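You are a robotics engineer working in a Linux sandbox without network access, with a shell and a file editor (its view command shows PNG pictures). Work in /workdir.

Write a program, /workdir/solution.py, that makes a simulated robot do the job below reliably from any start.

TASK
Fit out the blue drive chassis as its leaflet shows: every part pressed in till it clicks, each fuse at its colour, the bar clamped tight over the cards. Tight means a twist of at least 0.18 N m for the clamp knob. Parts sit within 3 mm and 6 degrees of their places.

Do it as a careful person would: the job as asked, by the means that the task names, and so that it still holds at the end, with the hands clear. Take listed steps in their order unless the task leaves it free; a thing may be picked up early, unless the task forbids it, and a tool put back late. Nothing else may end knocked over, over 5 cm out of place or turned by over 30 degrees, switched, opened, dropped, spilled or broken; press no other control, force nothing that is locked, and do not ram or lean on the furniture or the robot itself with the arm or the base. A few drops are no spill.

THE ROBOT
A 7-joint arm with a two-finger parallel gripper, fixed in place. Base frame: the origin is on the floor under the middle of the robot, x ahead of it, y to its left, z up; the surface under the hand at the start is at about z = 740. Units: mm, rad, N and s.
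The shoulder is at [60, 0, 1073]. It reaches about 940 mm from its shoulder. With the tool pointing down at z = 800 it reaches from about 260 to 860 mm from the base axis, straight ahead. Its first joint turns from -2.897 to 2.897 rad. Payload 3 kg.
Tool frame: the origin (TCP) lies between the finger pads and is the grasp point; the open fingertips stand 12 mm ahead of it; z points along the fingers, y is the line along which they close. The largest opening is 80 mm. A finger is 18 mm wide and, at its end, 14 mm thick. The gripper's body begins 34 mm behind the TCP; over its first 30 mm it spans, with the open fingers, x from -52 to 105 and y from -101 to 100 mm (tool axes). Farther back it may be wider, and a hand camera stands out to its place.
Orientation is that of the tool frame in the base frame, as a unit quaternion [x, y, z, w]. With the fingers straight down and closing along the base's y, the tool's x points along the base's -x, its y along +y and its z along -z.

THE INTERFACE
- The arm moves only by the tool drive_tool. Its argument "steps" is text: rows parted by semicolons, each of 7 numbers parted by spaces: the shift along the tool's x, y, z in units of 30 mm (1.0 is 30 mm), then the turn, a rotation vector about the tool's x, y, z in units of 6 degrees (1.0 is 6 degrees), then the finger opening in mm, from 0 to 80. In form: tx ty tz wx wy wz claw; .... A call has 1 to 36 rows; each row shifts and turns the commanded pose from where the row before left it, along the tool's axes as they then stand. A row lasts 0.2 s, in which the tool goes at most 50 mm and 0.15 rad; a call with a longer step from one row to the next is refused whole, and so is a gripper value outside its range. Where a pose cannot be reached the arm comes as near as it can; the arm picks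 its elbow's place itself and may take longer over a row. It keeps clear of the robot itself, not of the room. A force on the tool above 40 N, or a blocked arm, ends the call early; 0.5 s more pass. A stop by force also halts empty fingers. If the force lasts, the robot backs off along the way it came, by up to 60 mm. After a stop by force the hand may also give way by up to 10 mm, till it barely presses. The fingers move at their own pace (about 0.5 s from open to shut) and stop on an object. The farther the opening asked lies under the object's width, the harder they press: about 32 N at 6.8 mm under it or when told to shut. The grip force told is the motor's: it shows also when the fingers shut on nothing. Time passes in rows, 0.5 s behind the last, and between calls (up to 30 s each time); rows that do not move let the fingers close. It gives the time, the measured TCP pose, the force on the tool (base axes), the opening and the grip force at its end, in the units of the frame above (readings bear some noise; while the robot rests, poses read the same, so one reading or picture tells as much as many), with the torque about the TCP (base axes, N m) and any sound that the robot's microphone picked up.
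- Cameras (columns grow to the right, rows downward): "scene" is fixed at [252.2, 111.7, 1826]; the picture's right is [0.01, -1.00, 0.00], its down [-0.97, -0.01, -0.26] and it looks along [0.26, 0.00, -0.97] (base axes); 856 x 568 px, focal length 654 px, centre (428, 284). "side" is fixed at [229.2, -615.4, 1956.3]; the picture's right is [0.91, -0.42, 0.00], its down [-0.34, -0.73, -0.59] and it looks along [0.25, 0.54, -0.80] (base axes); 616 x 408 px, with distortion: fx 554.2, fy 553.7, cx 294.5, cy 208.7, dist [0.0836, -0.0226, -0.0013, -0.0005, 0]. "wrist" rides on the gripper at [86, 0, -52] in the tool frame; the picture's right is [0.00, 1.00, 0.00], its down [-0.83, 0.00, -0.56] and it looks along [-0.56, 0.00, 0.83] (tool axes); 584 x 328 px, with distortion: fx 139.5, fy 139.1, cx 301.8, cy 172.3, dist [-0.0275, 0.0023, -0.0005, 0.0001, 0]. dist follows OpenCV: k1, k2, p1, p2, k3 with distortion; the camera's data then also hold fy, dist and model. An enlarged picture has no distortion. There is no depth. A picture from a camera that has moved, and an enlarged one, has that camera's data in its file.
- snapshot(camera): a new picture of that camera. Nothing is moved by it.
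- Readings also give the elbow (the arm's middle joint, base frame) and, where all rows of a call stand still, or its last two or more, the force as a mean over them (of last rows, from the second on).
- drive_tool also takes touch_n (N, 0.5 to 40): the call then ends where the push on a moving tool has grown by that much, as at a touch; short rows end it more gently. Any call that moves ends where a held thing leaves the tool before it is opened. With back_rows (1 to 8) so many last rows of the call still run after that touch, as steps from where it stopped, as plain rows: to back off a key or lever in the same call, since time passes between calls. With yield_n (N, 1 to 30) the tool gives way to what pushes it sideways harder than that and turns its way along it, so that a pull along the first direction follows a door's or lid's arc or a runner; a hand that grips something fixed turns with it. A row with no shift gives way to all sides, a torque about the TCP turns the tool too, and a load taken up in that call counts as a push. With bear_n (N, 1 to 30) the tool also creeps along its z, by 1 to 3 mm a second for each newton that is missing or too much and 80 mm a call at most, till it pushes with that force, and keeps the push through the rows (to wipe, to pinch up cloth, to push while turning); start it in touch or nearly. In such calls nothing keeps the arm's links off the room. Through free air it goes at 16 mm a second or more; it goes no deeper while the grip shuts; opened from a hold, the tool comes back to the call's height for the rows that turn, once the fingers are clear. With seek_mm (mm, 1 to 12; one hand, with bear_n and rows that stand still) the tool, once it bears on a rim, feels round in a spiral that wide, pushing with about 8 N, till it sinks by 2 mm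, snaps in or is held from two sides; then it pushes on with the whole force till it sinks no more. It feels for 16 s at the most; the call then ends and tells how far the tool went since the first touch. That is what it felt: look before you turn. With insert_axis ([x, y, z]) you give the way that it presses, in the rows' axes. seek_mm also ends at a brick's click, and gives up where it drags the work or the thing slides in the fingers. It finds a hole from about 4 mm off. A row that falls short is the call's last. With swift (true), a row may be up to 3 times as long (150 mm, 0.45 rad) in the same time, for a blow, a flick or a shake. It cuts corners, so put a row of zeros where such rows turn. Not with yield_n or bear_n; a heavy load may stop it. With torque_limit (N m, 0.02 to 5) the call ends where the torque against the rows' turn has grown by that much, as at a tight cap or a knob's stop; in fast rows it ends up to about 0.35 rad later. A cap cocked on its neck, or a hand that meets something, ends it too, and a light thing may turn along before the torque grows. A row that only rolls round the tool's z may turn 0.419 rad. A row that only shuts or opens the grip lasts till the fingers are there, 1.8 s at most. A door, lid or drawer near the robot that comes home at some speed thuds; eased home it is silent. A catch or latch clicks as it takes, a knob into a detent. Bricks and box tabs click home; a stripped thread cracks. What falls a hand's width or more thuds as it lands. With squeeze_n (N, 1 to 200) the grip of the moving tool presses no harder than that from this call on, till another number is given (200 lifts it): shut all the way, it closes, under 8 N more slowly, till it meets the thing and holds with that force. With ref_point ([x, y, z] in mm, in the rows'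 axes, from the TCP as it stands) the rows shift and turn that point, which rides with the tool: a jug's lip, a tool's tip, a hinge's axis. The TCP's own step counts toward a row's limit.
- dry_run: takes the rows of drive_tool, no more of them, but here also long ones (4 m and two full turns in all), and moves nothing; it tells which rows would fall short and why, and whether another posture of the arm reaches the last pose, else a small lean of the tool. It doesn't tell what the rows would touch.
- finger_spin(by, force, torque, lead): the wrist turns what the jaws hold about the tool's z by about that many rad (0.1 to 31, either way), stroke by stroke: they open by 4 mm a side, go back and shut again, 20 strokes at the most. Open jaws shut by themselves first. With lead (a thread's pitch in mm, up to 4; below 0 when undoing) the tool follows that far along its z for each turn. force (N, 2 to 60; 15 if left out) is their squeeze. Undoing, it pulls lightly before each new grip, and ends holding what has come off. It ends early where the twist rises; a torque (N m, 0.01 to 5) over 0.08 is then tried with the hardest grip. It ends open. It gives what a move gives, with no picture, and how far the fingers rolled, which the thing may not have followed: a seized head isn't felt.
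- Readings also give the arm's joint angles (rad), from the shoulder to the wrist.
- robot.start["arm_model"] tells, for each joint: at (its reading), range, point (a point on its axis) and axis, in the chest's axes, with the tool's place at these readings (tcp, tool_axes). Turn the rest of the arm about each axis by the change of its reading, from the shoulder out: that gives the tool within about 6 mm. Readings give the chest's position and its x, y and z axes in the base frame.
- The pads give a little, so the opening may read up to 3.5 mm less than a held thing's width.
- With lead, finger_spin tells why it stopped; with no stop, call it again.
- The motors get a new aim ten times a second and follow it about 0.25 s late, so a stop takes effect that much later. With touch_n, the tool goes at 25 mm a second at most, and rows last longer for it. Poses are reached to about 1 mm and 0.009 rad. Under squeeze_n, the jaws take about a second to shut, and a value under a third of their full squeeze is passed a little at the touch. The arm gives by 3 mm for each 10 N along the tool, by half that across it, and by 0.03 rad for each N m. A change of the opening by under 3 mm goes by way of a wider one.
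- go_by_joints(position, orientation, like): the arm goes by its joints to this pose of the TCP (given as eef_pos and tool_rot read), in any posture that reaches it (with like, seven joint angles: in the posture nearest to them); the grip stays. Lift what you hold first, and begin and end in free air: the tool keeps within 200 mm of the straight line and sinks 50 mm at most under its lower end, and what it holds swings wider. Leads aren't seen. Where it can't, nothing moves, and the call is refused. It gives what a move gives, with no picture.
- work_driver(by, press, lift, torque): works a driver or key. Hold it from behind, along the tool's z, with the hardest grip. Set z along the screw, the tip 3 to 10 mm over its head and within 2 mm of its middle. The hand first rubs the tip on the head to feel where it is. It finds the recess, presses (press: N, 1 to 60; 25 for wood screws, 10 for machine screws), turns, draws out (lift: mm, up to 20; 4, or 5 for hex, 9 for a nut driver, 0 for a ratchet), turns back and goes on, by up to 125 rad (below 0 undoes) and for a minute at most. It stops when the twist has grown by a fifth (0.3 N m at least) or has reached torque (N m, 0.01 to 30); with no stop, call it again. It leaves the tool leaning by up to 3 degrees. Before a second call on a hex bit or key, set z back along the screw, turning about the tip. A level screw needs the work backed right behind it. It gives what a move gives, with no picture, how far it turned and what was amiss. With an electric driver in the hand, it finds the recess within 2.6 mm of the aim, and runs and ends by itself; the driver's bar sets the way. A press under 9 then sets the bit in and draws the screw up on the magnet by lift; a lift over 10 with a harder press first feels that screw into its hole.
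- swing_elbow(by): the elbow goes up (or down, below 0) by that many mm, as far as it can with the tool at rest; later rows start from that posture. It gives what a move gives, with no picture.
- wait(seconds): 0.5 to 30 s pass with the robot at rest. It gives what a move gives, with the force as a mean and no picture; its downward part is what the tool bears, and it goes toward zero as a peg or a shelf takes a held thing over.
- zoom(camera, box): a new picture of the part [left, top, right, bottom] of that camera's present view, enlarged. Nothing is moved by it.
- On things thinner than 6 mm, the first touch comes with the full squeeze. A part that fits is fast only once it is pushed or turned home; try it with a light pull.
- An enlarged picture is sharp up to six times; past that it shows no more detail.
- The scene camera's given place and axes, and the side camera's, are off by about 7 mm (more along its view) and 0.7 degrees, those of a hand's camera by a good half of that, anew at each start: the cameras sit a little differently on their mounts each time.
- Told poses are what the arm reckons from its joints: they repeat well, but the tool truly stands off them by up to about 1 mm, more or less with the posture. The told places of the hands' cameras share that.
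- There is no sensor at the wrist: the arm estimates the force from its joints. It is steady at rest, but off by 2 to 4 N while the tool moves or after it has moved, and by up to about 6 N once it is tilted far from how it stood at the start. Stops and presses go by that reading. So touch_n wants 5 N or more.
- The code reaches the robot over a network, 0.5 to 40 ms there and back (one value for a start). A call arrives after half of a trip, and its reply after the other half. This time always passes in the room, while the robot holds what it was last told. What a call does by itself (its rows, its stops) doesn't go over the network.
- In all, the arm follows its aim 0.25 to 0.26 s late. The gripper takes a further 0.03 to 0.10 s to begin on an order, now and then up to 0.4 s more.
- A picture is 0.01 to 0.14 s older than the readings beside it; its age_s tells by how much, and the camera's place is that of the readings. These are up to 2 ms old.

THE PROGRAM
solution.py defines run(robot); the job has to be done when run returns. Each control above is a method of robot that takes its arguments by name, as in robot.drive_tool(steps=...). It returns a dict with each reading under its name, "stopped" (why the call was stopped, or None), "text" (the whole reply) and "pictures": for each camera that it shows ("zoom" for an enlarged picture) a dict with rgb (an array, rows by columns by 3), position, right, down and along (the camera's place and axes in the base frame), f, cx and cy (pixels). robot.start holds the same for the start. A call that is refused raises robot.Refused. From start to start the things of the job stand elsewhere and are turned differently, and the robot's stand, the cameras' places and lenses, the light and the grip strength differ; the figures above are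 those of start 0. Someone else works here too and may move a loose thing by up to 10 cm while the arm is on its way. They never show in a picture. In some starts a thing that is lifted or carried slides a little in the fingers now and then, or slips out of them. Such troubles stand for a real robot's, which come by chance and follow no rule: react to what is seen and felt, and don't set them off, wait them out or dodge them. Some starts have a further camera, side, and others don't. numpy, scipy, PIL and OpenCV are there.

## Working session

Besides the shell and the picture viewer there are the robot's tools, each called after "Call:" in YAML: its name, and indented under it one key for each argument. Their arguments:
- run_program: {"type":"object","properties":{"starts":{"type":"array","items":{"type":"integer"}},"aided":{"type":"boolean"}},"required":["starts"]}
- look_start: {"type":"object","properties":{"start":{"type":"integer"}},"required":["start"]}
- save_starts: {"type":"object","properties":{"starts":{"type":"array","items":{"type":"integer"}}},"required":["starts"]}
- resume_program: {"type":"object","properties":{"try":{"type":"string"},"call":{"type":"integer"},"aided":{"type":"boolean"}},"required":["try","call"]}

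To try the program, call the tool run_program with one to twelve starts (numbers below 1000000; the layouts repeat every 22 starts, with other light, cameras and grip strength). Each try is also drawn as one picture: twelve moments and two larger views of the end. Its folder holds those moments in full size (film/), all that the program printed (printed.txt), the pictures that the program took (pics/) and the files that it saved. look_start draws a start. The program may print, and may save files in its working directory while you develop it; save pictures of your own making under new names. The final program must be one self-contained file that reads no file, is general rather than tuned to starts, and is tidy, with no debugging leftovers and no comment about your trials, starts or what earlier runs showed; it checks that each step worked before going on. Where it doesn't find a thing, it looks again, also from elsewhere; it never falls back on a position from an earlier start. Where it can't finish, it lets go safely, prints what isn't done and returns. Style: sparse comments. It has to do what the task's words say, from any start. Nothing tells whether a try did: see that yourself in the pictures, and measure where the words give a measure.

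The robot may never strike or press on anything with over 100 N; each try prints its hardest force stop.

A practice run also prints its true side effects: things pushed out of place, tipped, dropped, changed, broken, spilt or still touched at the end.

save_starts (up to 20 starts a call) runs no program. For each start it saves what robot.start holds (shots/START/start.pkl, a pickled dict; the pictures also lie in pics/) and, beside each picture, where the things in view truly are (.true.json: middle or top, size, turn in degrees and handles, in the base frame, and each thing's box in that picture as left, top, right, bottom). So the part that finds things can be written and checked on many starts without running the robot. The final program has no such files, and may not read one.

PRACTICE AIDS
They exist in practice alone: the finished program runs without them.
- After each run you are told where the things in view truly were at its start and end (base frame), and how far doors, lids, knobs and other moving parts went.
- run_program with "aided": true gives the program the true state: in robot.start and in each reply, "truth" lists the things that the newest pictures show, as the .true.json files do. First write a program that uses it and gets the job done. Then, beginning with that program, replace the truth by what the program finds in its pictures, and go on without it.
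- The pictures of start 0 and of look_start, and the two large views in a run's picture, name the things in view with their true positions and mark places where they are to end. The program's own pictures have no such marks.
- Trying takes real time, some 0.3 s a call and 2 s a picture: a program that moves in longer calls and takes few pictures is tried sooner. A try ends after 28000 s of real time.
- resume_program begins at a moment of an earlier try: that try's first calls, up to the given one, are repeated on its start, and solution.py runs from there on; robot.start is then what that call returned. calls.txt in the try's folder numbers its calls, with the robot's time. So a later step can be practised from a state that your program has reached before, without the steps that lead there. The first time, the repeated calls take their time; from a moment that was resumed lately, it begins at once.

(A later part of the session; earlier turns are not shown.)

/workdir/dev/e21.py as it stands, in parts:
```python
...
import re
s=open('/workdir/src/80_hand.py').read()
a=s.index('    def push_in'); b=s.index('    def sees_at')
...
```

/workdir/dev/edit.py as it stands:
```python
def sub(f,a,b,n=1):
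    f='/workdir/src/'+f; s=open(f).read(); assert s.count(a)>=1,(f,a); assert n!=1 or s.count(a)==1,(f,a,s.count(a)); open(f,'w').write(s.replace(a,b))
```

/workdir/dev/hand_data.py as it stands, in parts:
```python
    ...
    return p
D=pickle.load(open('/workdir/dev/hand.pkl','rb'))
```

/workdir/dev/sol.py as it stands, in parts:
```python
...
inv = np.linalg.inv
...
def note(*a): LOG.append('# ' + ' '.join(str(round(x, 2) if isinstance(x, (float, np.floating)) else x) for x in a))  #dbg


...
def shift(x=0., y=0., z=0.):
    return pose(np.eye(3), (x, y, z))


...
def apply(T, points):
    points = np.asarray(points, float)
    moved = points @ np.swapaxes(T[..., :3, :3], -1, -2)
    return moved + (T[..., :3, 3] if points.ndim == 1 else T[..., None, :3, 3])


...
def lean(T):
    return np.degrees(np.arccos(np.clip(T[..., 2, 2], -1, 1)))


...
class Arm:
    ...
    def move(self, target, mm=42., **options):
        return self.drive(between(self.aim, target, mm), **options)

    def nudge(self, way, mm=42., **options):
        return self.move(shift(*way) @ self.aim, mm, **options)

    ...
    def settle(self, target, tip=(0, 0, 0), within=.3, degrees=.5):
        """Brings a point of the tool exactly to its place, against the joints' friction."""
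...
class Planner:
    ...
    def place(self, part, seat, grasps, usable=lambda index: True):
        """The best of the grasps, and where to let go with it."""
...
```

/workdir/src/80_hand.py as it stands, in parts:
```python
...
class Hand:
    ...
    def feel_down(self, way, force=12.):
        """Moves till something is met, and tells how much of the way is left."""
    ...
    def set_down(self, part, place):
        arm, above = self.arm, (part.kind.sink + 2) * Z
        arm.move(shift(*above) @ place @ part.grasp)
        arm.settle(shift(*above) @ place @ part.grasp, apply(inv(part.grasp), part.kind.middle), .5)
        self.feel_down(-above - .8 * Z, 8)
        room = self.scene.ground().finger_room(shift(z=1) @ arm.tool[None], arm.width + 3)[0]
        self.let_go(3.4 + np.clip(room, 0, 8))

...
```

```bash
cd /workdir; cat src/55_scene* src/60_cell* src/65_finder*
```

```text
# ---------------------------------------------------------------- what is known of the table

def over_chassis(point):
    return CHASSIS.solids[2].outside(point * (1, 1, 0) + 6 * Z) < -2


class Scene:
    """Fixtures, parts and clutter. Until they have been seen, generous bounds stand for them."""

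    def __init__(self):
        self.fixtures = {"chassis": (CHASSIS, np.eye(4)), "wall": (WALL, np.eye(4)),
                         "leaflet": (LEAFLET, shift(100)), "other leaflet": (LEAFLET, shift(100, -690))}
        self.parts, self.pictures, self.blanks = [], [], []
        self.clutter = np.full(Ground.SIZE, 95, np.float32)
        self.grounds = {}

    def place_of(self, name):
        return self.fixtures[name][1] if name in self.fixtures else None

    def loose(self, kind=None):
        return [part for part in self.parts if not part.fitted and kind in (None, part.kind)]

    def doubt(self, part):
        """Notes that a part may have moved, which puts the pictures out of date."""
        part.doubted, self.pictures = True, []

    def solids(self, *without):
        things = [*self.fixtures.values(), *((p.kind.shape, p.T) for p in self.parts if p not in without and p.grasp is None)]
        return [solid for shape, T in things for solid in shape.placed(T)]

    def around(self, point, *without, radius=170):
        """The solids that may hide something at the point."""
        return [solid for solid in self.solids(*without) if solid.outside(point) < radius]

    def ground(self, *without):
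        solids = self.solids(*without)
        key = (sum(solid.corners.sum() for solid in solids), len(solids), self.clutter.sum())
        if key not in self.grounds:
            self.grounds = dict([*self.grounds.items()][-2:] + [(key, Ground(solids, self.clutter))])
        return self.grounds[key]

    def floors(self, kind, point):
        """The levels at which a part near the point may rest."""
        if over_chassis(point):
            highest = self.ground().under(point + grid(-12, 13, -12, 13, 6)).max()
            return list(np.arange(BOARD_TOP, max(highest, SOCKET_TOP) + 1, 5.3))
        floors = [0]
        for name, level in (("tray", TRAY_TOP), ("rack", RACK_TOP)):
            if name in self.fixtures:
                shape, T = self.fixtures[name]
                if shape.placed(T)[0].outside(point * (1, 1, 0) + 3 * Z) < 8:
                    floors += [level, max(level - (4 if kind is KNOB else kind.sink), 0)]
        return floors

    def overlap(self, part):
        """How deep a part's body would reach into something else."""
        points = apply(part.T, part.kind.shape.solids[0].skin(5))
        return -min([points[:, 2].min()] + [solid.outside(points).min() for solid in self.around(part.middle, part, radius=40)])

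    def in_sight(self, eyes, point):
        """For each eye, the share of a small disc round the point that it sees."""
        solids = self.around(point, *(part for part in self.parts if norm(part.middle - point) < 15))
        spots = point + np.column_stack([ring(0, 0, 8, 6), np.full(6, 3)])
        return np.mean([first_hit(solids, spot, np.reshape(eyes, (-1, 3)) - spot) > 1 for spot in spots], 0)

    def views(self, point, most, least_scale=0.):
        """The closest pictures that show a point from different sides."""
        pictures = [p for p in self.pictures if p.scale(point) >= least_scale and p.shows(point, 20)]
        pictures.sort(key=lambda p: -p.scale(point))
        chosen = []
        for picture, share in zip(pictures, self.in_sight([p.eye for p in pictures], point)):
            apart = all(norm(swing(unit(picture.eye - point), unit(other.eye - point))) > .22 for other in chosen)
            if apart and share > .3 and first_hit(picture.hand, picture.eye, (point - picture.eye)[None])[0] > 1:
                chosen.append(picture)
        return chosen[:most]

    def find_fixtures(self):
        pictures, walls = self.pictures, CHASSIS.solids

        def settle_on(name, shape, guesses, least):
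            T = max(guesses, key=lambda T: agreement(shape, [T] * len(pictures), pictures, walls))
            T, poses = fit(shape, T, pictures, (4, 4, .5, .003, .003, .03), (4, 3, 2, 1.5, 1), walls)
            note(name, untwist(T) * (1, 1, 1, 57, 57, 57), agreement(shape, poses, pictures, walls))  #dbg
            if agreement(shape, poses, pictures, walls) > least:
                self.fixtures[name] = (shape, T)

        for name, ys in (("leaflet", (-30, 30)), ("other leaflet", (-750, -690))):
            seeing = [p for p in pictures if len(visible_edges(LEAFLET, shift(125, ys[1]), p, walls)[0]) > 60]
            guesses = [slide_onto(LEAFLET, shift(125, y), p, 35, walls) for p in seeing for y in ys]
            settle_on(name, LEAFLET, guesses + [shift(125, ys[1])], .45)
        tray = spot_flat(TRAY, TRAY_TOP, pictures, grid(-260, 240, -520, 420, 2), range(0, 360, 3))
        settle_on("tray", TRAY, [tray], .4)

    def spot_rack(self):
        """The rack's rough place, by its row of card handles."""
        pictures, area = self.pictures, grid(-400, 290, -520, 440, 2)
        depths = [depth_image(picture, self.solids()) for picture in pictures]
        handles = hull(pictures, [p.mask("red", "blue") for p in pictures], depths, area + 82 * Z)[0] ** 3

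        def template(yaw, step):
            x, y, _ = np.moveaxis(grid(-90, 91, -90, 91, step) @ turn(Z, yaw)[:3, :3], -1, 0)
            return (abs(x) < 20) * (abs(y) < 70) * (abs((y + 15) % RACK_PITCH - 15) < 6) - .3 * (abs(x) < 32) * (abs(y) < 80)

        return best_match(handles.astype(np.float32), template, area, range(-90, 90, 2))[1]

    def candidates(self, colour, near=None, radius=150):
        """Points at which a part of this colour may lie, the likeliest first."""
        area = grid(-420, 280, -520, 440, 3) if near is None else grid(-radius, radius, -radius, radius, 3) + near * (1, 1, 0)
        solids = self.solids()
        depths = [depth_image(picture, solids) for picture in self.pictures]
        found = blobs(colour, self.pictures, depths, area.astype(np.float32), range(4, 40 if near is None else 61, 7))
        leaflet = LEAFLET.placed(self.place_of("leaflet"))[0]

        def unlikely(point):
            return leaflet.outside(point) < 7 or any(norm(point - blank) < 15 for blank in self.blanks)

        found.sort(key=lambda blob: -blob[0] * (.3 if unlikely(blob[1]) else 1))
        return [point for _, point in found if min(solid.outside(point) for solid in solids) > -1]


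# ---------------------------------------------------------------- getting about and looking

class Cell:
    """The arm in its surroundings: safe ways and good views."""

    def __init__(self, robot):
        self.arm = Arm(robot)
        self.scene = Scene()
        self.load = None

    def can_hold(self, tool, ground, joints=None):
        """Joint angles at which the arm reaches the pose with its palm and links clear, or None."""
        joints = self.arm.linkage.solve(self.arm.frame @ tool, joints) if ground.clears_palm(tool) else None
        if joints is not None:
            back = inv(self.arm.frame)
            if all(ground.misses_ball(apply(back, centre), radius) for centre, radius in self.arm.linkage.balls(joints)):
                return joints
        return None

    def can_follow(self, path, ground):
        joints = self.arm.joints
        for tool in path:
            solved = self.can_hold(tool, ground, joints)
            if solved is None and norm((tool - self.arm.aim)[:3, 3]) > 60:
                return False
            joints = joints if solved is None else solved
        return True

    def routes(self, target, ground, width):
        """Clear ways to the target, the lowest and straightest first: the rows up, and the rest."""
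        arm, start = self.arm, self.arm.aim
        load = None if self.load is None else apply(inv(self.load.grasp), self.load.kind.skin)
        lowest, long_way = min(start[2, 3], target[2, 3]), arm.linkage.must_unwind(arm.joints, arm.frame @ start, arm.frame @ target)
        for detour, level in product((None, -40, -160), np.arange(lowest, max(lowest + 1, 360), 20)):
            first, last = (shift(z=max(0, level - T[2, 3])) @ T for T in (start, target))
            corners = [first, *(shift(min(0, detour - T[0, 3])) @ T for T in (first, last) if detour), last]
            legs = [(a, b, long_way and abs(bearing(a)[1] - bearing(b)[1]) > 1) for a, b in zip(corners, corners[1:])]
            swept = [T for a, b, around in legs for T in between(a, b, 20, 8, around)]
            if ground.hand_room(np.array([first] + swept), width, load).min() >= 12:
                cross = [T for a, b, around in legs for T in between(a, b, long_way=around)]
                sink = [last] + between(last, target, 30) if level > target[2, 3] + 1 else []
                yield between(start, first) if level > start[2, 3] + 1 else [], cross + sink

    def travel(self, target, opening=None):
        """Goes to the target, by way of free air if the shoulder has to be turned back."""
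        self.cross(target, opening)
        if abs(self.arm.joints[2]) > 1.3:
            note("mirrored")  #dbg
            self.cross(shift(-140, 0, 290) @ turn(Z, bearing(target)[1]) @ DOWN)
            self.arm.turn_shoulder()
            self.cross(target)

    def cross(self, target, opening=None):
        """Rises, crosses clear of everything and comes down to the target."""
        arm, ground = self.arm, self.scene.ground()
        opening = arm.opening if opening is None else opening
        fallback = None
        for rise, rest in islice(self.routes(target, ground, opening if self.load is None else arm.width), 0, None, 4):
            if self.can_follow((rise + rest)[::-2][::-1], ground):
                break
            fallback = fallback or (rise, rest)
        else:
            if fallback is None or self.can_hold(target, ground) is None:
                raise Trouble("there was no free way to a place")
            rise, rest = fallback
            note("fallback route")  #dbg
        if opening != arm.opening:
            self.follow(rise)
            rise, arm.opening = [], opening
        self.follow(rise + rise[-1:] + rest + [target] * 2)
        if 4 < arm.miss(target) < 20:
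            arm.aim = arm.tool
            self.follow(between(arm.aim, target) + [target] * 2)
        if arm.miss(target) > 8:
            arm.aim = arm.tool
            raise Trouble("the arm fell short of a place")
        arm.raise_elbow()

    def follow(self, path):
        stopped = self.arm.drive(path)
        self.check_load()
        if stopped:
            raise Trouble(f"the arm was {stopped}")
        self.arm.resync()

    def holds(self):
        return self.load is not None and self.arm.width > min(self.load.kind.size) - 4

    def check_load(self):
        if self.load is not None and not self.holds():
            raise Trouble(f"the {self.load.kind.name} slipped out of the fingers")

    def camera_pose(self, eye, rotation):
        tool = rotation.copy()
        tool[:3, 3] = eye - tool[:3, :3] @ self.arm.mount[:3, 3]
        return tool

    def viewpoints(self, point, distance, earlier, yaws):
        """Tool poses from which the hand camera sees the point, the best first."""
        ground, options = self.scene.ground(), []
        here, (_, yaw_now) = self.arm.aim[:3, 3], bearing(self.arm.aim)
        backs = np.array([(x, y, np.sin(elevation)) for elevation, count in ((1.54, 1), (1.26, 8), (1, 12), (.77, 12))
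                          for x, y in ring(0, 0, np.cos(elevation), count)])
        for back, share in zip(backs, self.scene.in_sight(point + distance * backs, point)):
            novelty = min([.6] + [norm(swing(back, unit(eye - point))) for eye in earlier])
            cost = -150 * share - 230 * novelty - 29 * np.arcsin(back[2])
            for yaw in yaws:
                upright = turn(Z, yaw) @ DOWN
                tilt = swing(upright[:3, :3] @ (-.31, 0, .95), -back)
                tilt *= max(0, 1 - .36 / norm(tilt))
                tool = self.camera_pose(point + distance * back, spin(tilt) @ upright)
                options.append((cost + 60 * norm(tilt) + .1 * abs(yaw - yaw_now) + .03 * norm(tool[:3, 3] - here), tool))
        for _, tool in sorted(options, key=lambda option: option[0]):
            if ground.hand_room(tool[None], 80)[0] >= 12 and self.can_hold(tool, ground) is not None:
                yield tool

    def look(self, point, distance=230, zoom=4, earlier=(), yaws=range(-90, 151, 30)):
        """A picture of the point, from another side than the earlier eyes."""
        for _, tool in zip(range(4), self.viewpoints(point, distance, earlier, yaws)):
            with suppress(Trouble):
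                self.travel(tool, 80)
                self.scene.pictures.append(self.arm.photograph(point, zoom))
                return self.scene.pictures[-1]
        return None

    def views(self, point, count=3, distance=230, zoom=4):
        """Close pictures of a point from several sides; takes those that are missing."""
        tried = []
        while len(tried) <= count:
            found = self.scene.views(point, count, 95 * zoom / distance)
            picture = len(found) < count and self.look(point, distance, zoom, tried + [p.eye for p in found])
            if not picture:
                break
            tried.append(picture.eye)
        return self.scene.views(point, count)

    def find_chassis(self):
        """Finds the chassis and calibrates the hand camera on it."""
        arm = self.arm
        level = grid(-200, 1100, -1100, 1100, 6, 755)
        pictures = [Picture(data) for data in arm.robot.start["pictures"].values()]
        _, rough = max((spot_chassis(p, level, range(-90, 91, 5)) for p in pictures), key=lambda match: match[0])
        arm.set_frame(rough @ shift(z=-15), arm.lens)
        views = [((-190, 0, 330), 0, 0 * X, 2.5), ((-70, -200, 250), 90, 0 * X, 4), ((-140, -80, 230), 0, 25 * X, 4),
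                 ((-210, 0, 210), 0, -25 * Y, 4), ((-140, 80, 230), 0, -25 * X, 4), ((-100, 160, 250), -70, 0 * X, 4)]
        pictures, pads = [], apply(inv(arm.mount), 9 * X)
        for eye, yaw, tilt, zoom in views:
            try:
                self.travel(self.camera_pose(eye, spin(np.radians(tilt)) @ turn(Z, yaw) @ DOWN), 80)
            except Trouble:
                continue
            picture = arm.photograph((-20, eye[1] / 6, 20), zoom)
            found = np.eye(4)
            if not pictures:
                score, found = spot_chassis(picture, grid(-250, 250, -300, 300, 2.5, 15), range(-12, 13))
                note("chassis", score, untwist(found))  #dbg
                found = found @ shift(z=-15)
            found = slide_onto(CHASSIS, found, picture, 12)
            found, _ = fit(CHASSIS, found, [picture], (5, 5, 5, .01, .01, .03), (4, 3, 2, 1.5))
            note("view", untwist(found) * (1, 1, 1, 57, 57, 57), support(CHASSIS, found, picture).mean())  #dbg
            picture.T = inv(found) @ picture.T
            pictures.append(picture)
            arm.set_frame(*calibrate(pictures, arm.frame, arm.lens, pads))
        if len(pictures) < 4 or agreement(CHASSIS, [np.eye(4)] * len(pictures), pictures) < .3:
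            raise Trouble("the chassis was not found")
        arm.grip(20)
        aside = finger_offset(arm.photograph(arm.tool[:3, 3], 2.6), arm.width)
        arm.set_frame(*calibrate(pictures, arm.frame, arm.lens @ shift(-aside), pads, pinned=True))
        note("frame", untwist(arm.frame) * (1, 1, 1, 57.3, 57.3, 57.3), "lens", untwist(arm.lens) * (1, 1, 1, 57, 57, 57), "aside", aside)  #dbg
        self.scene.pictures = pictures


# ---------------------------------------------------------------- keeping track of the parts

class Finder:
    """Keeps the scene's list of parts true."""
    SURVEY = ((-240, 310), (-240, 90), (-240, -130), (-240, -350), (-60, -390), (110, -360),
              (80, -170), (-60, -170), (-60, 180), (-50, 360), (90, 250))
    SURE, LIKELY, OWN_SIDE = .62, .4, -410

    def __init__(self, cell):
        self.cell, self.scene = cell, cell.scene

    def survey(self):
        for x, y in self.SURVEY:
            self.cell.look(np.array([x, y, 0.]), 390, 2.4, yaws=[0])
        return list(self.scene.pictures)

    def take_stock(self):
        scene = self.scene
        overview = self.survey()
        scene.find_fixtures()
        self.find_cards()
        scene.clutter = clutter_map(overview, scene.solids(), scene.clutter)
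        if self.find_bar():
            scene.fixtures["rests"] = (RESTS, scene.parts[-1].T)
        self.search(SMALL_PARTS)
        scene.clutter = clutter_map(overview, scene.solids(), scene.clutter)

    def missing(self, kind):
        return sum(wanted is kind for wanted, _ in SEATS) - sum(part.kind is kind for part in self.scene.parts)

    def add(self, part):
        note("found", part.kind.name, part.middle, "up", part.T[2, :3], "yaw", heading(part.T[:3, 0]), "merit", part.merit)  #dbg
        self.scene.parts.append(part)
        return part

    def find_cards(self):
        """Finds the cards, which lean a little in their slots, and the rack by them."""
        rack, foot = self.scene.spot_rack(), shift(z=-76)
        slots = [shift(0, k * RACK_PITCH, RACK_CARD_TOP) for k in range(-2, 3)]
        views = self.cell.views(apply(rack, 60 * Z), 3, 280, 3)
        cards = [Part(AXIS_CARD, rack @ slot) for slot in slots]
        for reach in (7, 2):
            for i, slot in enumerate(slots):
                others = RACK.placed(rack) + [solid for card in cards if card is not cards[i] for solid in card.solids]
                top = apply(rack @ slot, -5 * Z)[None]
                kind = max(CARDS, key=lambda kind: sum(p.read(p.mask(kind.colours[0]), top)[0] for p in views))
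                guesses = [slide_onto(kind.shape, rack @ slot @ foot @ turn(X, angle) @ inv(foot), picture, reach, others)
                           for angle in (-2.2, 2.2) for picture in views]
                tries = [refine(kind, T, views, others, (1.5, 1.5, .7, .02, .01, .03), (2, 1.2, .8)) for T in guesses]
                cards[i] = max(tries + [cards[i]], key=lambda card: card.merit)
            off = np.median([untwist(inv(rack @ slot @ foot) @ card.T @ foot) for card, slot in zip(cards, slots)], 0)
            rack = rack @ twist(off * (1, 1, 0, 0, 0, 1))
        self.scene.fixtures["rack"] = (RACK, rack)
        self.accept(cards, .2)

    def find_bar(self):
        scene, area = self.scene, grid(-420, 280, -520, 440, 2)
        for level in (20, 8):
            T = spot_flat(BAR.shape, level, scene.pictures, area, range(0, 180, 2))
            T, _ = fit(BAR.shape, T, scene.pictures, (5, 5, 6, .03, .04, .03), (4, 3, 2, 1.5), scene.solids())
            if self.confirm(Part(BAR, T)):
                return True
        return False

    def confirm(self, guess):
        """Adds a part that stands about where it was thought to."""
        views = self.cell.views(guess.middle, 3, *((270, 2.6) if guess.kind is BAR else ()))
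        part = views and refine(guess.kind, guess.T, views, self.scene.around(guess.middle))
        note("confirm", guess.kind.name, guess.middle, part and part.merit)  #dbg
        return part and part.merit > (self.SURE if part.kind in SMALL_PARTS else self.LIKELY) and self.add(part)

    def examine(self, point, kinds):
        """The part that best explains close pictures of a point."""
        scene, best = self.scene, None
        for count in (3, 5):
            views = self.cell.views(point, count)
            if not views:
                break
            tries = [locate(kind, point, views, scene.around(point), scene.floors(kind, point)) for kind in kinds]
            tries += [(refine(best.kind, best.T, views, scene.around(point)), 0)] if best else []
            for part, _ in tries:
                part.merit -= .08 * np.clip(scene.overlap(part) - 2, 0, 6)
            best, lead = max(tries, key=lambda found: found[0].merit)
            note("examine", point, [(p.kind.name, round(p.merit, 2), round(l, 2)) for p, l in tries], [v.number for v in views])  #dbg
            if best.merit < .2 or best.merit > self.SURE and lead > .03:
                break
            point = best.middle
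        return best

    def search(self, kinds, near=None):
        """Examines the spots of the right colours until no part of these kinds is missing."""
        for colour in dict.fromkeys(kind.colours[0] for kind in kinds):
            rivals = [kind for kind in SMALL_PARTS + CARDS if kind.colours[0] == colour]
            wanted, reserve = [kind for kind in kinds if kind in rivals], []
            spots = self.scene.candidates(colour, near)[:sum(map(self.missing, rivals)) + 5]
            note("spots", colour, [p.round().astype(int).tolist() for p in spots])  #dbg
            for point in spots:
                if any(map(self.missing, wanted)) and self.is_new(point):
                    part = self.examine(point, rivals)
                    if part and part.merit > self.SURE:
                        self.accept([part])
                    elif part and part.merit > self.LIKELY and part.middle[1] > self.OWN_SIDE:
                        reserve.append(part)
                    else:
                        self.scene.blanks.append(point)
            self.accept(sorted(reserve, key=lambda part: -part.merit))

    def is_new(self, point):
        return all(part.solids[0].outside(point) > 2 for part in self.scene.parts)

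    def accept(self, parts, least=0.):
        for part in parts:
            if part and part.merit > least and self.missing(part.kind) and self.is_new(part.middle):
                self.add(part)

    def refresh(self, kind, seat):
        """Looks again at the parts in doubt, in the seat for lost ones, and all over if none of the kind is at hand."""
        scene = self.scene
        for part in scene.loose():
            if part.doubted:
                self.find_again(part)
        lost = [other for other in SMALL_PARTS if self.missing(other)]
        if lost and kind in CLICKING:
            self.accept([self.examine(apply(seat, kind.middle), lost)], self.LIKELY)
        if not scene.loose(kind):
            scene.pictures = []
            overview = self.survey()
            self.find(kind)
            scene.clutter = clutter_map(overview, scene.solids(), scene.clutter)

    def find_again(self, part):
        """Looks for a part where it was last known, then round about."""
        kind, point = part.kind, part.middle
        self.scene.parts.remove(part)
        missing = self.missing(kind)
        if (part.merit or kind is BAR) and self.confirm(part):
            return
        found = kind is not BAR and self.examine(point, [kind])
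        self.accept([found], self.SURE)
        if self.missing(kind) == missing:
            eyes = []
            for _ in range(4):
                picture = self.cell.look(point * (1, 1, 0), 340, 1.9, eyes)
                eyes += [picture.eye] if picture else []
            self.find(kind, point)
            self.accept([found], self.LIKELY)

    def find(self, kind, near=None):
        if kind is BAR:
            self.find_bar()
        else:
            self.search([kind], near)
```

```bash
cd /workdir; ls; ls runs 2>/dev/null | tail; cat dev/lg.py; cat src/45_ground*
```

```text
build.sh
dev
grid.py
mont.py
pics
runs
shots
solution.py
src
start0
zm.sh
017_start9
018_start1
018_start9
019_start27
019_start34
019_start42
020_start42
021_start22
021_start25
021_start26
import sys,re,glob
run=sys.argv[1]; a=float(sys.argv[2]) if len(sys.argv)>2 else 0; b=float(sys.argv[3]) if len(sys.argv)>3 else 1e9; mode=sys.argv[4] if len(sys.argv)>4 else 'a'
t=0
for l in open(f'/workdir/runs/{run}/log.txt'):
    l=l.rstrip()
    if not l.startswith('#'):
        t=float(l.split()[0])
    if a<=t<=b and (mode!='n' or l.startswith('#')):
        if mode!='q': l=re.sub(r' q \[[^]]*\]','',l)
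        l=re.sub(r'np.float64\(([^)]*)\)',r'\1',l); l=re.sub(r' +',' ',l).replace('[ ','[').replace(' ]',']')
        l=l.replace('; the commanded pose is now the measured one','').replace('terminal block','TB')
        if not l.startswith('#'): l=re.sub(r'(-?\d+\.\d)\d+',r'\1',l) if mode!='q' else l
        print((f'{t:.0f} ' if mode=='n' else '')+l[:230])
# ---------------------------------------------------------------- free room

class Ground:
    """A height map of what stands on the table, one cell to the mm, with widened copies."""
    CORNER, SIZE = np.array([-520, -720]), (960, 1360)
    MARGINS = (0, 1, 2, 3, 5, 8, 12)

    def __init__(self, solids, clutter=None):
        self.height = np.zeros(self.SIZE, np.float32) if clutter is None else clutter.copy()
        for solid in solids:
            self.raise_to(solid)

    def raise_to(self, solid):
        low = np.maximum(np.floor(solid.corners.min(0)[:2] - self.CORNER), 0).astype(int)
        high = np.minimum(np.ceil(solid.corners.max(0)[:2] - self.CORNER) + 1, self.SIZE).astype(int)
        if (high <= low).any():
            return
        x, y = np.ogrid[low[0]:high[0], low[1]:high[1]]
        top, bottom = np.inf, -np.inf
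        for (nx, ny, nz), offset in zip(solid.normals, solid.offsets):
            level = (offset + .01 - nx * (x + self.CORNER[0]) - ny * (y + self.CORNER[1])) / (nz or 1e-9)
            top, bottom = (np.minimum(top, level), bottom) if nz >= 0 else (top, np.maximum(bottom, level))
        window = self.height[low[0]:high[0], low[1]:high[1]]
        np.maximum(window, np.where(top >= bottom, top, 0), out=window, casting="unsafe")

    @cached_property
    def widened(self):
        maps, current = {0: self.height}, self.height
        for radius in range(1, self.MARGINS[-1] + 1):
            form = cv2.MORPH_RECT if radius % 5 in (2, 4) else cv2.MORPH_CROSS
            current = cv2.dilate(current, cv2.getStructuringElement(form, (3, 3)))
            if radius in self.MARGINS:
                maps[radius] = current
        return maps

    def cells(self, points):
        index = np.clip((points[..., :2] - self.CORNER + .5).astype(int), 0, np.subtract(self.SIZE, 1))
        return index[..., 0] * self.SIZE[1] + index[..., 1]

    def under(self, points, margin=0):
        return (self.widened[margin] if margin else self.height).take(self.cells(points))

    def room(self, points, headroom):
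        """For each set of points, the widest margin that it keeps; -1 where it touches."""
        cells, levels = self.cells(points), points[..., 2]
        room, clear = np.full(len(points), -1), np.arange(len(points))
        for margin in self.MARGINS:
            gaps = levels[clear] - self.widened[margin].take(cells[clear])
            clear = clear[gaps.min(-1) >= headroom(margin)]
            room[clear] = margin
        return room

    def finger_room(self, tools, opening):
        return self.room(apply(tools, finger_skin(round(opening))), lambda margin: .6)

    def palm_room(self, tools):
        return self.room(apply(tools, palm_skin(16)), lambda margin: margin)

    def clears_palm(self, tool):
        """A finer check of one pose, which does not miss thin things such as the studs."""
        points = apply(tool, palm_skin(3))
        return (points[:, 2] - self.under(points, 1)).min() > 1

    def hand_room(self, tools, opening, load=None):
        points = np.vstack([palm_skin(16), finger_skin(round(opening))] + ([] if load is None else [load]))
        return self.room(apply(tools, points), lambda margin: margin)

    def misses_ball(self, centre, radius):
        points = grid(-radius, radius, -radius, radius, 8).reshape(-1, 3) + centre
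        spare = radius ** 2 - ((points - centre) ** 2).sum(1)
        return (self.under(points, 5) < centre[2] - np.sqrt(np.maximum(spare, 0)))[spare > 0].all()


@lru_cache(None)
def finger_skin(opening):
    solids = finger_shape(opening).solids
    return np.concatenate([solid.skin(step) for solid, step in zip(solids, (4.5, 9) * 2)])


@lru_cache(None)
def palm_skin(step):
    points = np.concatenate([solid.skin(step) for solid in PALM.solids[:-1]] + [PALM.solids[-1].skin(16)])
    return points[(np.array([solid.outside(points) for solid in PALM.solids]) > -1).all(0)]
```

```bash
cd /workdir; cat runs/021_start25/printed.txt; python3 dev/lg.py 021_start25 300 3000 n | grep -v -e "examine" -e spots | head -120
```

```text
At 728 s the orange fuse is no longer where it was.
Not fitted: orange fuse, knob.
cpu 204 MB 1895
309 # pushed to 1.94 False
311 # sought to 0.04 True
314 # DONE axis card 77.48
314 # plan axis card [-68.88 283.9 80.72] cost 4.25 home True tilt 0.96 opening 15.8 [-0. 0. -1.15]
322 # sight 60 axis card [-0.15 0.93 0. 0.74 -0.3 -0.21] 148 0.91
334 # in hand 61 axis card [-0.02 0.05 0.05 0.28 -0.54 -0.18] merit 0.71 moved 0.97
334 # deliver 0.01 True [41.5 -32. 99.] 0.0 0.66
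338 # in hand 62 axis card [0.08 -0.14 0.06 -0.68 0.1 0.45] merit 0.77 moved 1.09
338 # chassis [0.07 0.77 -0.4 -0.12 0.02 -0.05] 0.77
345 # pushed to 1.58 False
347 # sought to -0.11 True
349 # DONE axis card 82.69
349 # plan axis card [-75.06 312.97 80.76] cost 0.45 home True tilt 0.0 opening 24.48 [-0. 0. -2.15]
357 # sight 63 axis card [-0.33 1.02 -0.07 0.05 -0.08 -0.02] 148 0.89
364 # in hand 64 axis card [-0.03 0.05 -0.04 -0.1 -0.52 0.09] merit 0.73 moved 0.84
364 # deliver 0.01 True [41.5 -64. 99.] 0.0 0.97
368 # in hand 65 axis card [0.08 -0.11 0.16 -0.7 -0. 0.33] merit 0.82 moved 1.07
368 # chassis [0.22 0.76 -0.69 -0.1 0.01 -0.03] 0.78
375 # pushed to 3.64 False
385 # sought to -0.35 True
388 # DONE axis card 86.57
388 # plan yellow fuse [-97.64 -264.68 27.63] cost 0.08 home True tilt 0.37 opening 20.9 [-0. 0. -5.75]
394 # sight 66 yellow fuse [0.02 -1.04 0.04 -0.06 0.13 0.12] 77 0.97
400 # in hand 67 yellow fuse [0.06 0.04 -0.1 0.06 -0.32 0.01] merit 0.79 moved 0.21
400 # deliver 0.0 True [-56.5 125. 45.4] 0.0 0.6
404 # in hand 68 yellow fuse [-0.01 0.03 -0.14 0.07 -0.91 0.01] merit 0.78 moved 0.54
404 # chassis [-0.76 1.4 0.48 -0. 0.02 0.02] 0.78
412 # pushed to 1.18 False
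414 # sought to -0.62 True
416 # DONE yellow fuse 89.84
416 # plan green fuse [-75.3 -373.46 3.96] cost 36.46 home False tilt 1.29 opening 40.8 [0. 10. -8.75]
423 # sight 69 green fuse [1.45 -0.05 0.07 -0.19 0.65 -0.36] 126 0.91
429 # in hand 70 green fuse [0.23 0.11 0.57 -0.02 -1.13 0.03] merit 0.8 moved 1.03
429 # deliver 31.5 False [-229.25 -300. 4.45] 90.0 1.12
434 # in hand 71 green fuse [-0.09 0.04 0.09 0.14 0.64 -0.09] merit 0.79 moved 0.25
447 # confirm green fuse [-239.92 -300.74 3.75] 0.67
447 # found green fuse [-241.11 -301.39 3.4] up [0. 1. 0.03] yaw 89.62 merit 0.67
447 # plan green fuse [-241.11 -301.39 3.4] cost 28.95 home False tilt 23.17 opening 40.8 [0. 11.78 -5.26]
454 # sight 75 green fuse [-1.95 0.22 -2.18 0.99 0.14 0.03] 100 0.85
460 # in hand 76 green fuse [0.01 -0.01 -0.52 0.02 -0.91 -0.02] merit 0.77 moved 0.9
460 # deliver 17.15 False [-22.98 -241.64 38.97] 13.23 52.91
471 # in hand 77 green fuse [-0.02 -0.16 0.09 -0.07 -0.14 0.06] merit 0.76 moved 0.19
487 # confirm green fuse [-23.56 -243.82 27.22] 0.87
487 # found green fuse [-23.04 -242.86 27.17] up [-0.09 0.32 0.94] yaw -179.45 merit 0.87
487 # plan green fuse [-23.04 -242.86 27.17] cost 4.11 home True tilt 5.0 opening 27.54 [0.61 0. -3.78]
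491 # sight 81 green fuse [-0.3 -1.32 0.07 0.29 0.12 0.45] 101 0.92
497 # in hand 82 green fuse [-0.08 -0.17 -0.22 0.18 -0.51 -0.05] merit 0.57 moved 0.51
497 # deliver 0.23 True [-56.5 98. 45.4] 0.0 4.3
501 # in hand 83 green fuse [0.03 0.08 -0.46 0.05 0.74 0.02] merit 0.64 moved 0.72
501 # chassis [-0.77 0.94 0.24 -0.08 0.01 -0.] 0.81
511 # pushed to 0.09 False
512 # sought to -0.51 True
515 # DONE green fuse 96.52
515 # plan orange fuse [-65.04 -168.08 4.24] cost 38.97 home False tilt 0.63 opening 39.5 [0. 9. -15.75]
522 # sight 84 orange fuse [0.27 0.02 -0.84 -0.13 0.58 0.04] 43 0.8
528 # in hand 85 orange fuse [-0.02 0.27 0.43 0.25 0.65 -0.17] merit 0.81 moved 0.69
528 # deliver 31.87 False [-234.62 -190.69 4.45] 90.0 0.83
538 # in hand 86 orange fuse [0.32 0.19 0.09 0.11 -1.12 0.04] merit 0.57 moved 0.48
552 # confirm orange fuse [-239.88 -199.86 4.35] 0.8
552 # found orange fuse [-239. -202.35 4.77] up [-0.01 1. 0.02] yaw 149.41 merit 0.8
552 # plan orange fuse [-239. -202.35 4.77] cost 24.31 home False tilt 48.94 opening 40.8 [0. 10.78 -4.13]
557 # sight 90 orange fuse [1.06 0.02 0.55 0.05 0.3 -0.03] 98 0.88
562 # in hand 91 orange fuse [-1.35 -0.11 -1.61 0. -0.2 0.] merit 0.57 moved 2.16
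562 # deliver 12.43 False [-22.95 -203.64 38.82] 13.23 26.31
569 # in hand 92 orange fuse [0.26 -0.01 0.31 0.05 -0.02 -0.04] merit 0.87 moved 0.42
582 # confirm orange fuse [-22.78 -206.25 36.97] -0.38
593 # found orange fuse [-23.1 -174.56 4.71] up [0.02 1. 0.04] yaw -3.96 merit 0.63
593 # plan orange fuse [-23.1 -174.56 4.71] cost 37.28 home False tilt 3.02 opening 36.8 [0. 9.14 -11.96]
602 # sight 100 orange fuse [-1.39 0.02 -0.43 0.02 0.09 -0.27] 61 0.91
608 # in hand 101 orange fuse [0.16 -0.05 -1.06 -0.1 -1.37 0.07] merit 0.79 moved 1.53
608 # deliver 32.5 False [-230.74 -194.65 6.67] 84.0 2.47
618 # in hand 102 orange fuse [-0.16 -0.08 -0.17 -0.07 1.15 0.03] merit 0.86 moved 0.46
637 # confirm orange fuse [-240.4 -199.99 6.47] 0.79
637 # found orange fuse [-241.63 -202.22 4.8] up [-0. 1. 0.01] yaw 120.08 merit 0.79
637 # plan orange fuse [-241.63 -202.22 4.8] cost 24.02 home False tilt 44.65 opening 40.8 [0. 11.31 -5.09]
641 # sight 106 orange fuse [1.04 0.05 -0.33 -0.06 0.12 -0.03] 98 0.98
647 # in hand 107 orange fuse [0.84 -0.15 -0.86 0.08 -6.14 -0.05] merit 0.63 moved 2.52
647 # deliver 11.6 False [-22.95 -205.11 38.79] 9.23 29.59
653 # in hand 108 orange fuse [-0.08 0.01 0.06 0.05 -0.08 -0.03] merit 0.86 moved 0.14
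666 # confirm orange fuse [-22.64 -207.48 36.85] -0.21
666 # found orange fuse [-22.76 -196.35 21.79] up [-0.01 1. 0.03] yaw -179.57 merit 0.79
666 # plan orange fuse [-22.76 -196.35 21.79] cost 35.76 home False tilt 2.0 opening 40.8 [0. 9. -12.75]
670 # sight 112 orange fuse [0.93 -0.1 -0.25 0.39 -0.1 0.08] 126 0.78
675 # in hand 113 orange fuse [-0.31 -0.19 -1.25 -0.05 1.37 -0.02] merit 0.74 moved 1.72
675 # deliver 34.09 False [-229.48 -300. 4.35] 102.0 10.5
681 # in hand 114 orange fuse [-0.23 0.04 0.13 -0.04 1.39 0.04] merit 0.83 moved 0.48
695 # confirm orange fuse [-239.59 -299.6 7.96] 0.81
695 # found orange fuse [-237.66 -300.71 4.86] up [-0.01 1. 0.01] yaw 89.9 merit 0.81
695 # plan orange fuse [-237.66 -300.71 4.86] cost 24.12 home False tilt 44.51 opening 40.8 [0. 11.31 -5.09]
700 # sight 118 orange fuse [0.66 0. -0.12 -0.05 0.21 -0.04] 98 0.89
705 # in hand 119 orange fuse [0.81 -0.16 -0.54 0.05 -6.34 -0.04] merit 0.64 moved 2.29
705 # deliver 11.6 False [-22.95 -205.11 38.79] 9.23 29.41
712 # in hand 120 orange fuse [-0.04 -0.01 0.01 0.03 0.26 -0.02] merit 0.86 moved 0.09
724 # confirm orange fuse [-23.36 -207.16 36.88] -0.39
724 # found orange fuse [-20.7 -192.96 21.74] up [0.01 -1. 0.04] yaw -5.57 merit 0.8
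724 # plan orange fuse [-20.7 -192.96 21.74] cost 35.75 home False tilt 2.2 opening 40.8 [-0. -9. -12.75]
728 # sight 124 orange fuse [-0.34 0.02 -0.26 0. -0.04 -0.07] 126 0.18
728 # TROUBLE the orange fuse is no longer where it was
734 # confirm orange fuse [-20.7 -192.96 21.74] -0.82
765 # found orange fuse [-28.64 -285.05 21.47] up [-0. -1. -0.04] yaw 36.63 merit 0.78
765 # plan orange fuse [-28.64 -285.05 21.47] cost 24.23 home False tilt 30.0 opening 40.83 [-0. -11.39 -6.48]
770 # sight 140 orange fuse [0.88 0.21 0.51 0.59 0.54 0.04] 82 0.95
776 # in hand 141 orange fuse [0.09 0.06 0.21 0.05 0.28 -0.04] merit 0.84 moved 0.37
776 # deliver 14.05 False [-22.98 -241.64 38.97] 13.23 46.75
782 # in hand 142 orange fuse [0.49 -0.04 -0.08 0.01 -0.03 -0.01] merit 0.91 moved 0.49
796 # confirm orange fuse [-22.5 -244.28 36.04] 0.08
796 # found orange fuse [-21.31 -239.09 21.22] up [0.01 -1. 0.] yaw 0.85 merit 0.82
796 # plan orange fuse [-21.31 -239.09 21.22] cost 28.5 home False tilt 44.98 opening 40.8 [-0. -12.02 -4.39]
803 # sight 146 orange fuse [-1.31 -0.02 0.03 -0.01 0.16 -0.02] 98 0.84
808 # in hand 147 orange fuse [-1.31 0.03 -1.8 -0.12 -1.06 0.09] merit 0.6 moved 2.58
808 # deliver 13.84 False [-22.95 -203.64 38.82] 13.23 30.86
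814 # in hand 148 orange fuse [0.16 -0.06 0.23 -0.05 -0.46 0.03] merit 0.81 moved 0.32
828 # confirm orange fuse [-22.74 -206.61 36.85] 0.07
828 # found orange fuse [-24.38 -200.69 21.66] up [0.01 -1. 0.03] yaw 11.48 merit 0.81
828 # plan orange fuse [-24.38 -200.69 21.66] cost 35.78 home False tilt 1.8 opening 40.8 [-0. -9. -10.75]
832 # sight 152 orange fuse [-0.75 0.14 0.24 -0.37 0.17 0.04] 126 0.77
837 # in hand 153 orange fuse [-0.12 0.11 -0.69 -0.04 0.68 0.08] merit 0.78 moved 0.96
837 # deliver 32.15 False [-229.31 -300. 4.43] 96.0 5.27
842 # in hand 154 orange fuse [0.06 -0.02 0.43 -0.14 -0.29 0.13] merit 0.75 moved 0.57
859 # confirm orange fuse [-240.01 -300.04 5.99] 0.79Exception ignored on flushing sys.stdout:
BrokenPipeError: [Errno 32] Broken pipe
```

```bash
cd /workdir; python3 dev/lg.py 021_start25 469 480 a; echo; python3 dev/lg.py 021_start25 567 578 a; echo;  python3 dev/lg.py 021_start25 650 661 a; echo; python3 dev/lg.py 021_start25 780 790 a; grep -n tray runs/021_start25/log.txt | head; grep -i -A3 tray runs/021_start25/*.txt | head -20; ls runs/021_start25
```

```text
471.2 [-23.3 -254.1 57.9] tilt [53.1 -0.1] yaw -89.9 err [-0.3 0.0 -0.3] F [1.7, -1.1, 1.1] Tz 0.2 w 28.2 24.2
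# in hand 77 green fuse [-0.02 -0.16 0.09 -0.07 -0.14 0.06] merit 0.76 moved 0.19
472.1 [-22.9 -254.3 49.5] tilt [53.2 -0.2] yaw -89.8 err [-0.1 -0.0 1.2] F [1.8, -1.5, 1.5] Tz 0.1 w 28.2 23.8
472.8 [-23.1 -254.3 48.0] tilt [53.1 -0.1] yaw -89.9 err [-0.3 -0.0 0.4] F [1.8, -1.2, 1.6] Tz 0.1 w 28.2 24.3
474.0 [-23.4 -254.0 35.0] tilt [53.1 -0.1] yaw -89.9 err [-0.6 0.2 0.2] F [2.3, -2.2, 0.9] Tz 0.2 w 28.2 24.0
475.1 [-23.3 -254.1 35.1] tilt [53.2 0.1] yaw -90.1 err [-0.5 0.1 0.3] F [2.5, -2.4, 0.6] Tz 0.0 w 39.2 0.1
476.6 [-23.1 -254.0 61.0] tilt [53.2 0.1] yaw -90.1 err [-0.4 0.2 0.1] F [1.0, -1.4, -0.3] Tz -0.0 w 39.2 0.0
479.2 [-15.0 -330.4 204.8] tilt [0.0 0.0] yaw -90.0 err [0.3 0.2 0.9] F [1.3, -0.5, -1.6] Tz -0.0 w 79.9 0.0

567.7 [-23.4 -216.2 57.2] tilt [26.2 -0.0] yaw 89.5 err [-0.3 -0.5 -0.2] F [0.8, -0.3, 0.2] Tz 0.1 w 28.2 23.9
569.0 [-22.4 -216.3 57.9] tilt [26.2 -0.0] yaw 89.5 err [0.7 -0.4 0.5] F [-0.2, -1.0, -1.1] Tz 0.0 w 28.2 24.0 out of reach, approached as far as the arm can: row 1
# in hand 92 orange fuse [0.26 -0.01 0.31 0.05 -0.02 -0.04] merit 0.87 moved 0.42
569.9 [-22.4 -216.6 47.1] tilt [26.2 -0.0] yaw 89.5 err [0.6 -1.0 -0.7] F [0.6, -0.7, 0.7] Tz 0.1 w 28.2 23.9
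570.6 [-23.2 -215.2 48.5] tilt [26.2 -0.0] yaw 89.5 err [0.2 -0.2 0.1] F [0.8, -0.4, 0.3] Tz 0.0 w 28.2 24.4
571.8 [-23.0 -215.4 44.5] tilt [26.2 -0.0] yaw 89.5 err [0.4 -0.4 8.9] F [-0.2, 0.2, 1.0] Tz 0.0 w 28.2 24.2 stopped in row 3: the force on the tool changed by as much as was asked; the commanded pose now lies on the row's line, a
572.8 [-22.9 -215.5 44.5] tilt [26.2 -0.0] yaw 89.5 err [0.5 -0.5 8.9] F [0.1, 0.0, 0.9] Tz 0.0 w 28.2 24.3 stopped in row 2: the force on the tool changed by as much as was asked; the commanded pose now lies on the row's line, as
573.8 [-22.9 -215.7 44.5] tilt [26.2 -0.0] yaw 89.5 err [0.5 -0.7 8.9] F [-0.3, -0.4, 1.3] Tz -0.1 w 28.2 23.9 stopped in row 2: the force on the tool changed by as much as was asked; the commanded pose now lies on the row's line,
574.9 [-22.9 -215.7 44.4] tilt [26.2 -0.0] yaw 89.5 err [0.5 -0.7 -0.1] F [0.4, -0.1, -0.3] Tz -0.0 w 39.2 0.0
576.4 [-23.8 -215.4 70.3] tilt [26.2 -0.0] yaw 89.5 err [-0.4 -0.5 -1.1] F [0.4, -0.2, -1.1] Tz -0.1 w 39.2 0.0

653.3 [-23.2 -217.4 56.7] tilt [29.5 -0.1] yaw 89.8 err [-0.1 -1.3 -0.7] F [-0.3, -0.5, 0.4] Tz 0.0 w 28.2 23.9
# in hand 108 orange fuse [-0.08 0.01 0.06 0.05 -0.08 -0.03] merit 0.86 moved 0.14
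654.1 [-23.4 -217.6 47.3] tilt [29.5 -0.1] yaw 89.8 err [-0.3 -1.4 -0.1] F [-0.4, -0.4, 0.5] Tz 0.1 w 28.2 24.0
654.8 [-23.1 -216.3 47.2] tilt [29.5 -0.1] yaw 89.8 err [-0.2 -1.0 -0.3] F [-0.2, -1.0, 0.1] Tz 0.1 w 28.2 24.6
655.9 [-23.0 -216.5 44.1] tilt [29.5 -0.1] yaw 89.8 err [-0.1 -1.2 9.3] F [-0.4, -0.7, 0.4] Tz 0.1 w 28.2 24.1 stopped in row 3: the force on the tool changed by as much as was asked; the commanded pose now lies on the row's line,
656.8 [-23.0 -216.6 44.1] tilt [29.5 -0.1] yaw 89.8 err [-0.1 -1.3 9.3] F [-1.0, -0.9, 1.3] Tz 0.1 w 28.2 23.9 stopped in row 2: the force on the tool changed by as much as was asked; the commanded pose now lies on the row's line,
657.8 [-22.8 -216.8 44.1] tilt [29.5 -0.1] yaw 89.8 err [0.0 -1.5 9.3] F [-0.3, -0.3, 0.8] Tz 0.0 w 28.2 24.0 stopped in row 2: the force on the tool changed by as much as was asked; the commanded pose now lies on the row's line, 
659.0 [-22.8 -216.7 44.0] tilt [29.5 0.0] yaw 89.8 err [0.0 -1.4 -0.1] F [0.1, -0.5, -0.1] Tz 0.0 w 39.2 0.1
660.5 [-23.2 -216.5 70.4] tilt [29.5 -0.1] yaw 89.8 err [-0.3 -1.2 -0.8] F [-0.1, -0.4, -1.1] Tz -0.2 w 39.2 0.1

780.6 [-22.5 -254.5 57.0] tilt [46.8 -0.0] yaw -90.2 err [0.5 0.3 0.0] F [1.4, -0.5, 0.3] Tz 0.2 w 28.2 24.3
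781.7 [-22.6 -254.6 57.2] tilt [46.8 -0.0] yaw -90.2 err [0.2 0.1 0.2] F [1.3, -0.3, -0.1] Tz 0.1 w 28.2 24.2 out of reach, approached as far as the arm can: row 1
# in hand 142 orange fuse [0.49 -0.04 -0.08 0.01 -0.03 -0.01] merit 0.91 moved 0.49
782.5 [-22.8 -254.8 46.9] tilt [46.8 -0.0] yaw -90.2 err [0.1 0.3 0.3] F [1.9, -1.8, 0.4] Tz 0.2 w 28.2 24.0
783.8 [-22.6 -254.9 42.1] tilt [46.8 0.1] yaw -90.0 err [0.3 0.2 8.3] F [1.3, -1.8, 1.3] Tz 0.2 w 28.2 24.3 stopped in row 3: the force on the tool changed by as much as was asked; the commanded pose now lies on the row's line, as
784.8 [-22.6 -255.0 42.1] tilt [46.8 -0.0] yaw -90.2 err [0.3 0.1 8.3] F [1.0, -0.9, 1.3] Tz 0.1 w 28.2 24.1 stopped in row 2: the force on the tool changed by as much as was asked; the commanded pose now lies on the row's line, a
785.8 [-22.5 -255.3 42.1] tilt [46.8 -0.0] yaw -90.2 err [0.4 -0.1 8.3] F [1.0, -1.6, 2.1] Tz 0.2 w 28.2 24.1 stopped in row 2: the force on the tool changed by as much as was asked; the commanded pose now lies on the row's line, 
787.0 [-23.4 -254.9 41.8] tilt [46.8 -0.0] yaw -90.2 err [-0.4 0.2 -0.3] F [1.3, -1.6, -0.1] Tz 0.1 w 39.2 0.1
788.5 [-23.0 -254.7 70.8] tilt [46.8 -0.0] yaw -90.2 err [-0.0 0.3 0.2] F [0.3, -0.5, 0.2] Tz 0.0 w 39.2 0.1
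38:# tray [ -26.   -265.63   -0.42   -0.23    0.     -0.05] 0.79
runs/021_start25/log.txt:# tray [ -26.   -265.63   -0.42   -0.23    0.     -0.05] 0.79
runs/021_start25/log.txt-63.1 [-17.65 330.74 242.55] tilt [-0.19  0.05] yaw -60.1 err [0.06 0.12 0.13] F [0.5, -0.8, -0.4] Tz 0.08 w 80.0 0.0 q [0.627, 0.742, -0.086, 1.197, 0.059, 1.206, 1.595] 
runs/021_start25/log.txt-# found axis card [-50.32 195.64  80.86] up [-0.    0.02  1.  ] yaw 11.88 merit 0.78
runs/021_start25/log.txt-# found axis card [-56.48 224.89  80.83] up [-0.    0.03  1.  ] yaw 11.89 merit 0.77
calls.txt
film
film.png
log.txt
pics
printed.txt
solution.py
state.pkl
```

```bash
cd /workdir; cp -r src dev/src_before_pocket; cat > /tmp/e.py <<'EOF'
import sys; sys.path.insert(0,'/workdir/dev')
from edit import sub
sub('src/80_hand.py','''        arm, above = self.arm, (part.kind.sink + 2) * Z
        arm.move(shift(*above) @ place @ part.grasp)
        arm.settle(shift(*above) @ place @ part.grasp, apply(inv(part.grasp), part.kind.middle), .5)
        self.feel_down(-above - .8 * Z, 8)
''','''        """Lowers a part and lets go. An upright one goes along its own axis and feels sideways for its pocket."""
        arm, upright = self.arm, lean(place) < 16
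        above = (part.kind.sink + 2) * (place[:3, 2] if upright else Z)
        for aside in (0, -2.5, 2.5, -5, 5) if upright else (0,):
            over = shift(*above) @ place @ shift(y=aside) @ part.grasp
            arm.nudge((over - arm.aim)[2, 3] * Z)
            arm.move(over)
            arm.settle(over, apply(inv(part.grasp), -part.kind.size[2] * Z), .5)
            if self.feel_down(-above - .8 * Z, 8) < 4:
                break
            note("missed pocket", aside)  #dbg
''')
EOF
cat dev/edit.py; python3 /tmp/e.py; sed -n '/def set_down/,/def hover/p' src/80_hand.py
```

```text
def sub(f,a,b,n=1):
    f='/workdir/src/'+f; s=open(f).read(); assert s.count(a)>=1,(f,a); assert n!=1 or s.count(a)==1,(f,a,s.count(a)); open(f,'w').write(s.replace(a,b))
    def set_down(self, part, place):
        arm, above = self.arm, (part.kind.sink + 2) * Z
        arm.move(shift(*above) @ place @ part.grasp)
        arm.settle(shift(*above) @ place @ part.grasp, apply(inv(part.grasp), part.kind.middle), .5)
        self.feel_down(-above - .8 * Z, 8)
        room = self.scene.ground().finger_room(shift(z=1) @ arm.tool[None], arm.width + 3)[0]
        self.let_go(3.4 + np.clip(room, 0, 8))

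    def hover(self, part, place):Traceback (most recent call last):
  File "/tmp/e.py", line 3, in <module>
    sub('src/80_hand.py','''        arm, above = self.arm, (part.kind.sink + 2) * Z
    ~~~^^^^^^^^^^^^^^^^^^^^^^^^^^^^^^^^^^^^^^^^^^^^^^^^^^^^^^^^^^^^^^^^^^^^^^^^^^^^
            arm.move(shift(*above) @ place @ part.grasp)
            ^^^^^^^^^^^^^^^^^^^^^^^^^^^^^^^^^^^^^^^^^^^^
    ...<12 lines>...
                note("missed pocket", aside)  #dbg
                ^^^^^^^^^^^^^^^^^^^^^^^^^^^^^^^^^^
    ''')
    ^^^^
  File "/workdir/dev/edit.py", line 2, in sub
    f='/workdir/src/'+f; s=open(f).read(); assert s.count(a)>=1,(f,a); assert n!=1 or s.count(a)==1,(f,a,s.count(a)); open(f,'w').write(s.replace(a,b))
                           ~~~~^^^
FileNotFoundError: [Errno 2] No such file or directory: '/workdir/src/src/80_hand.py'
```

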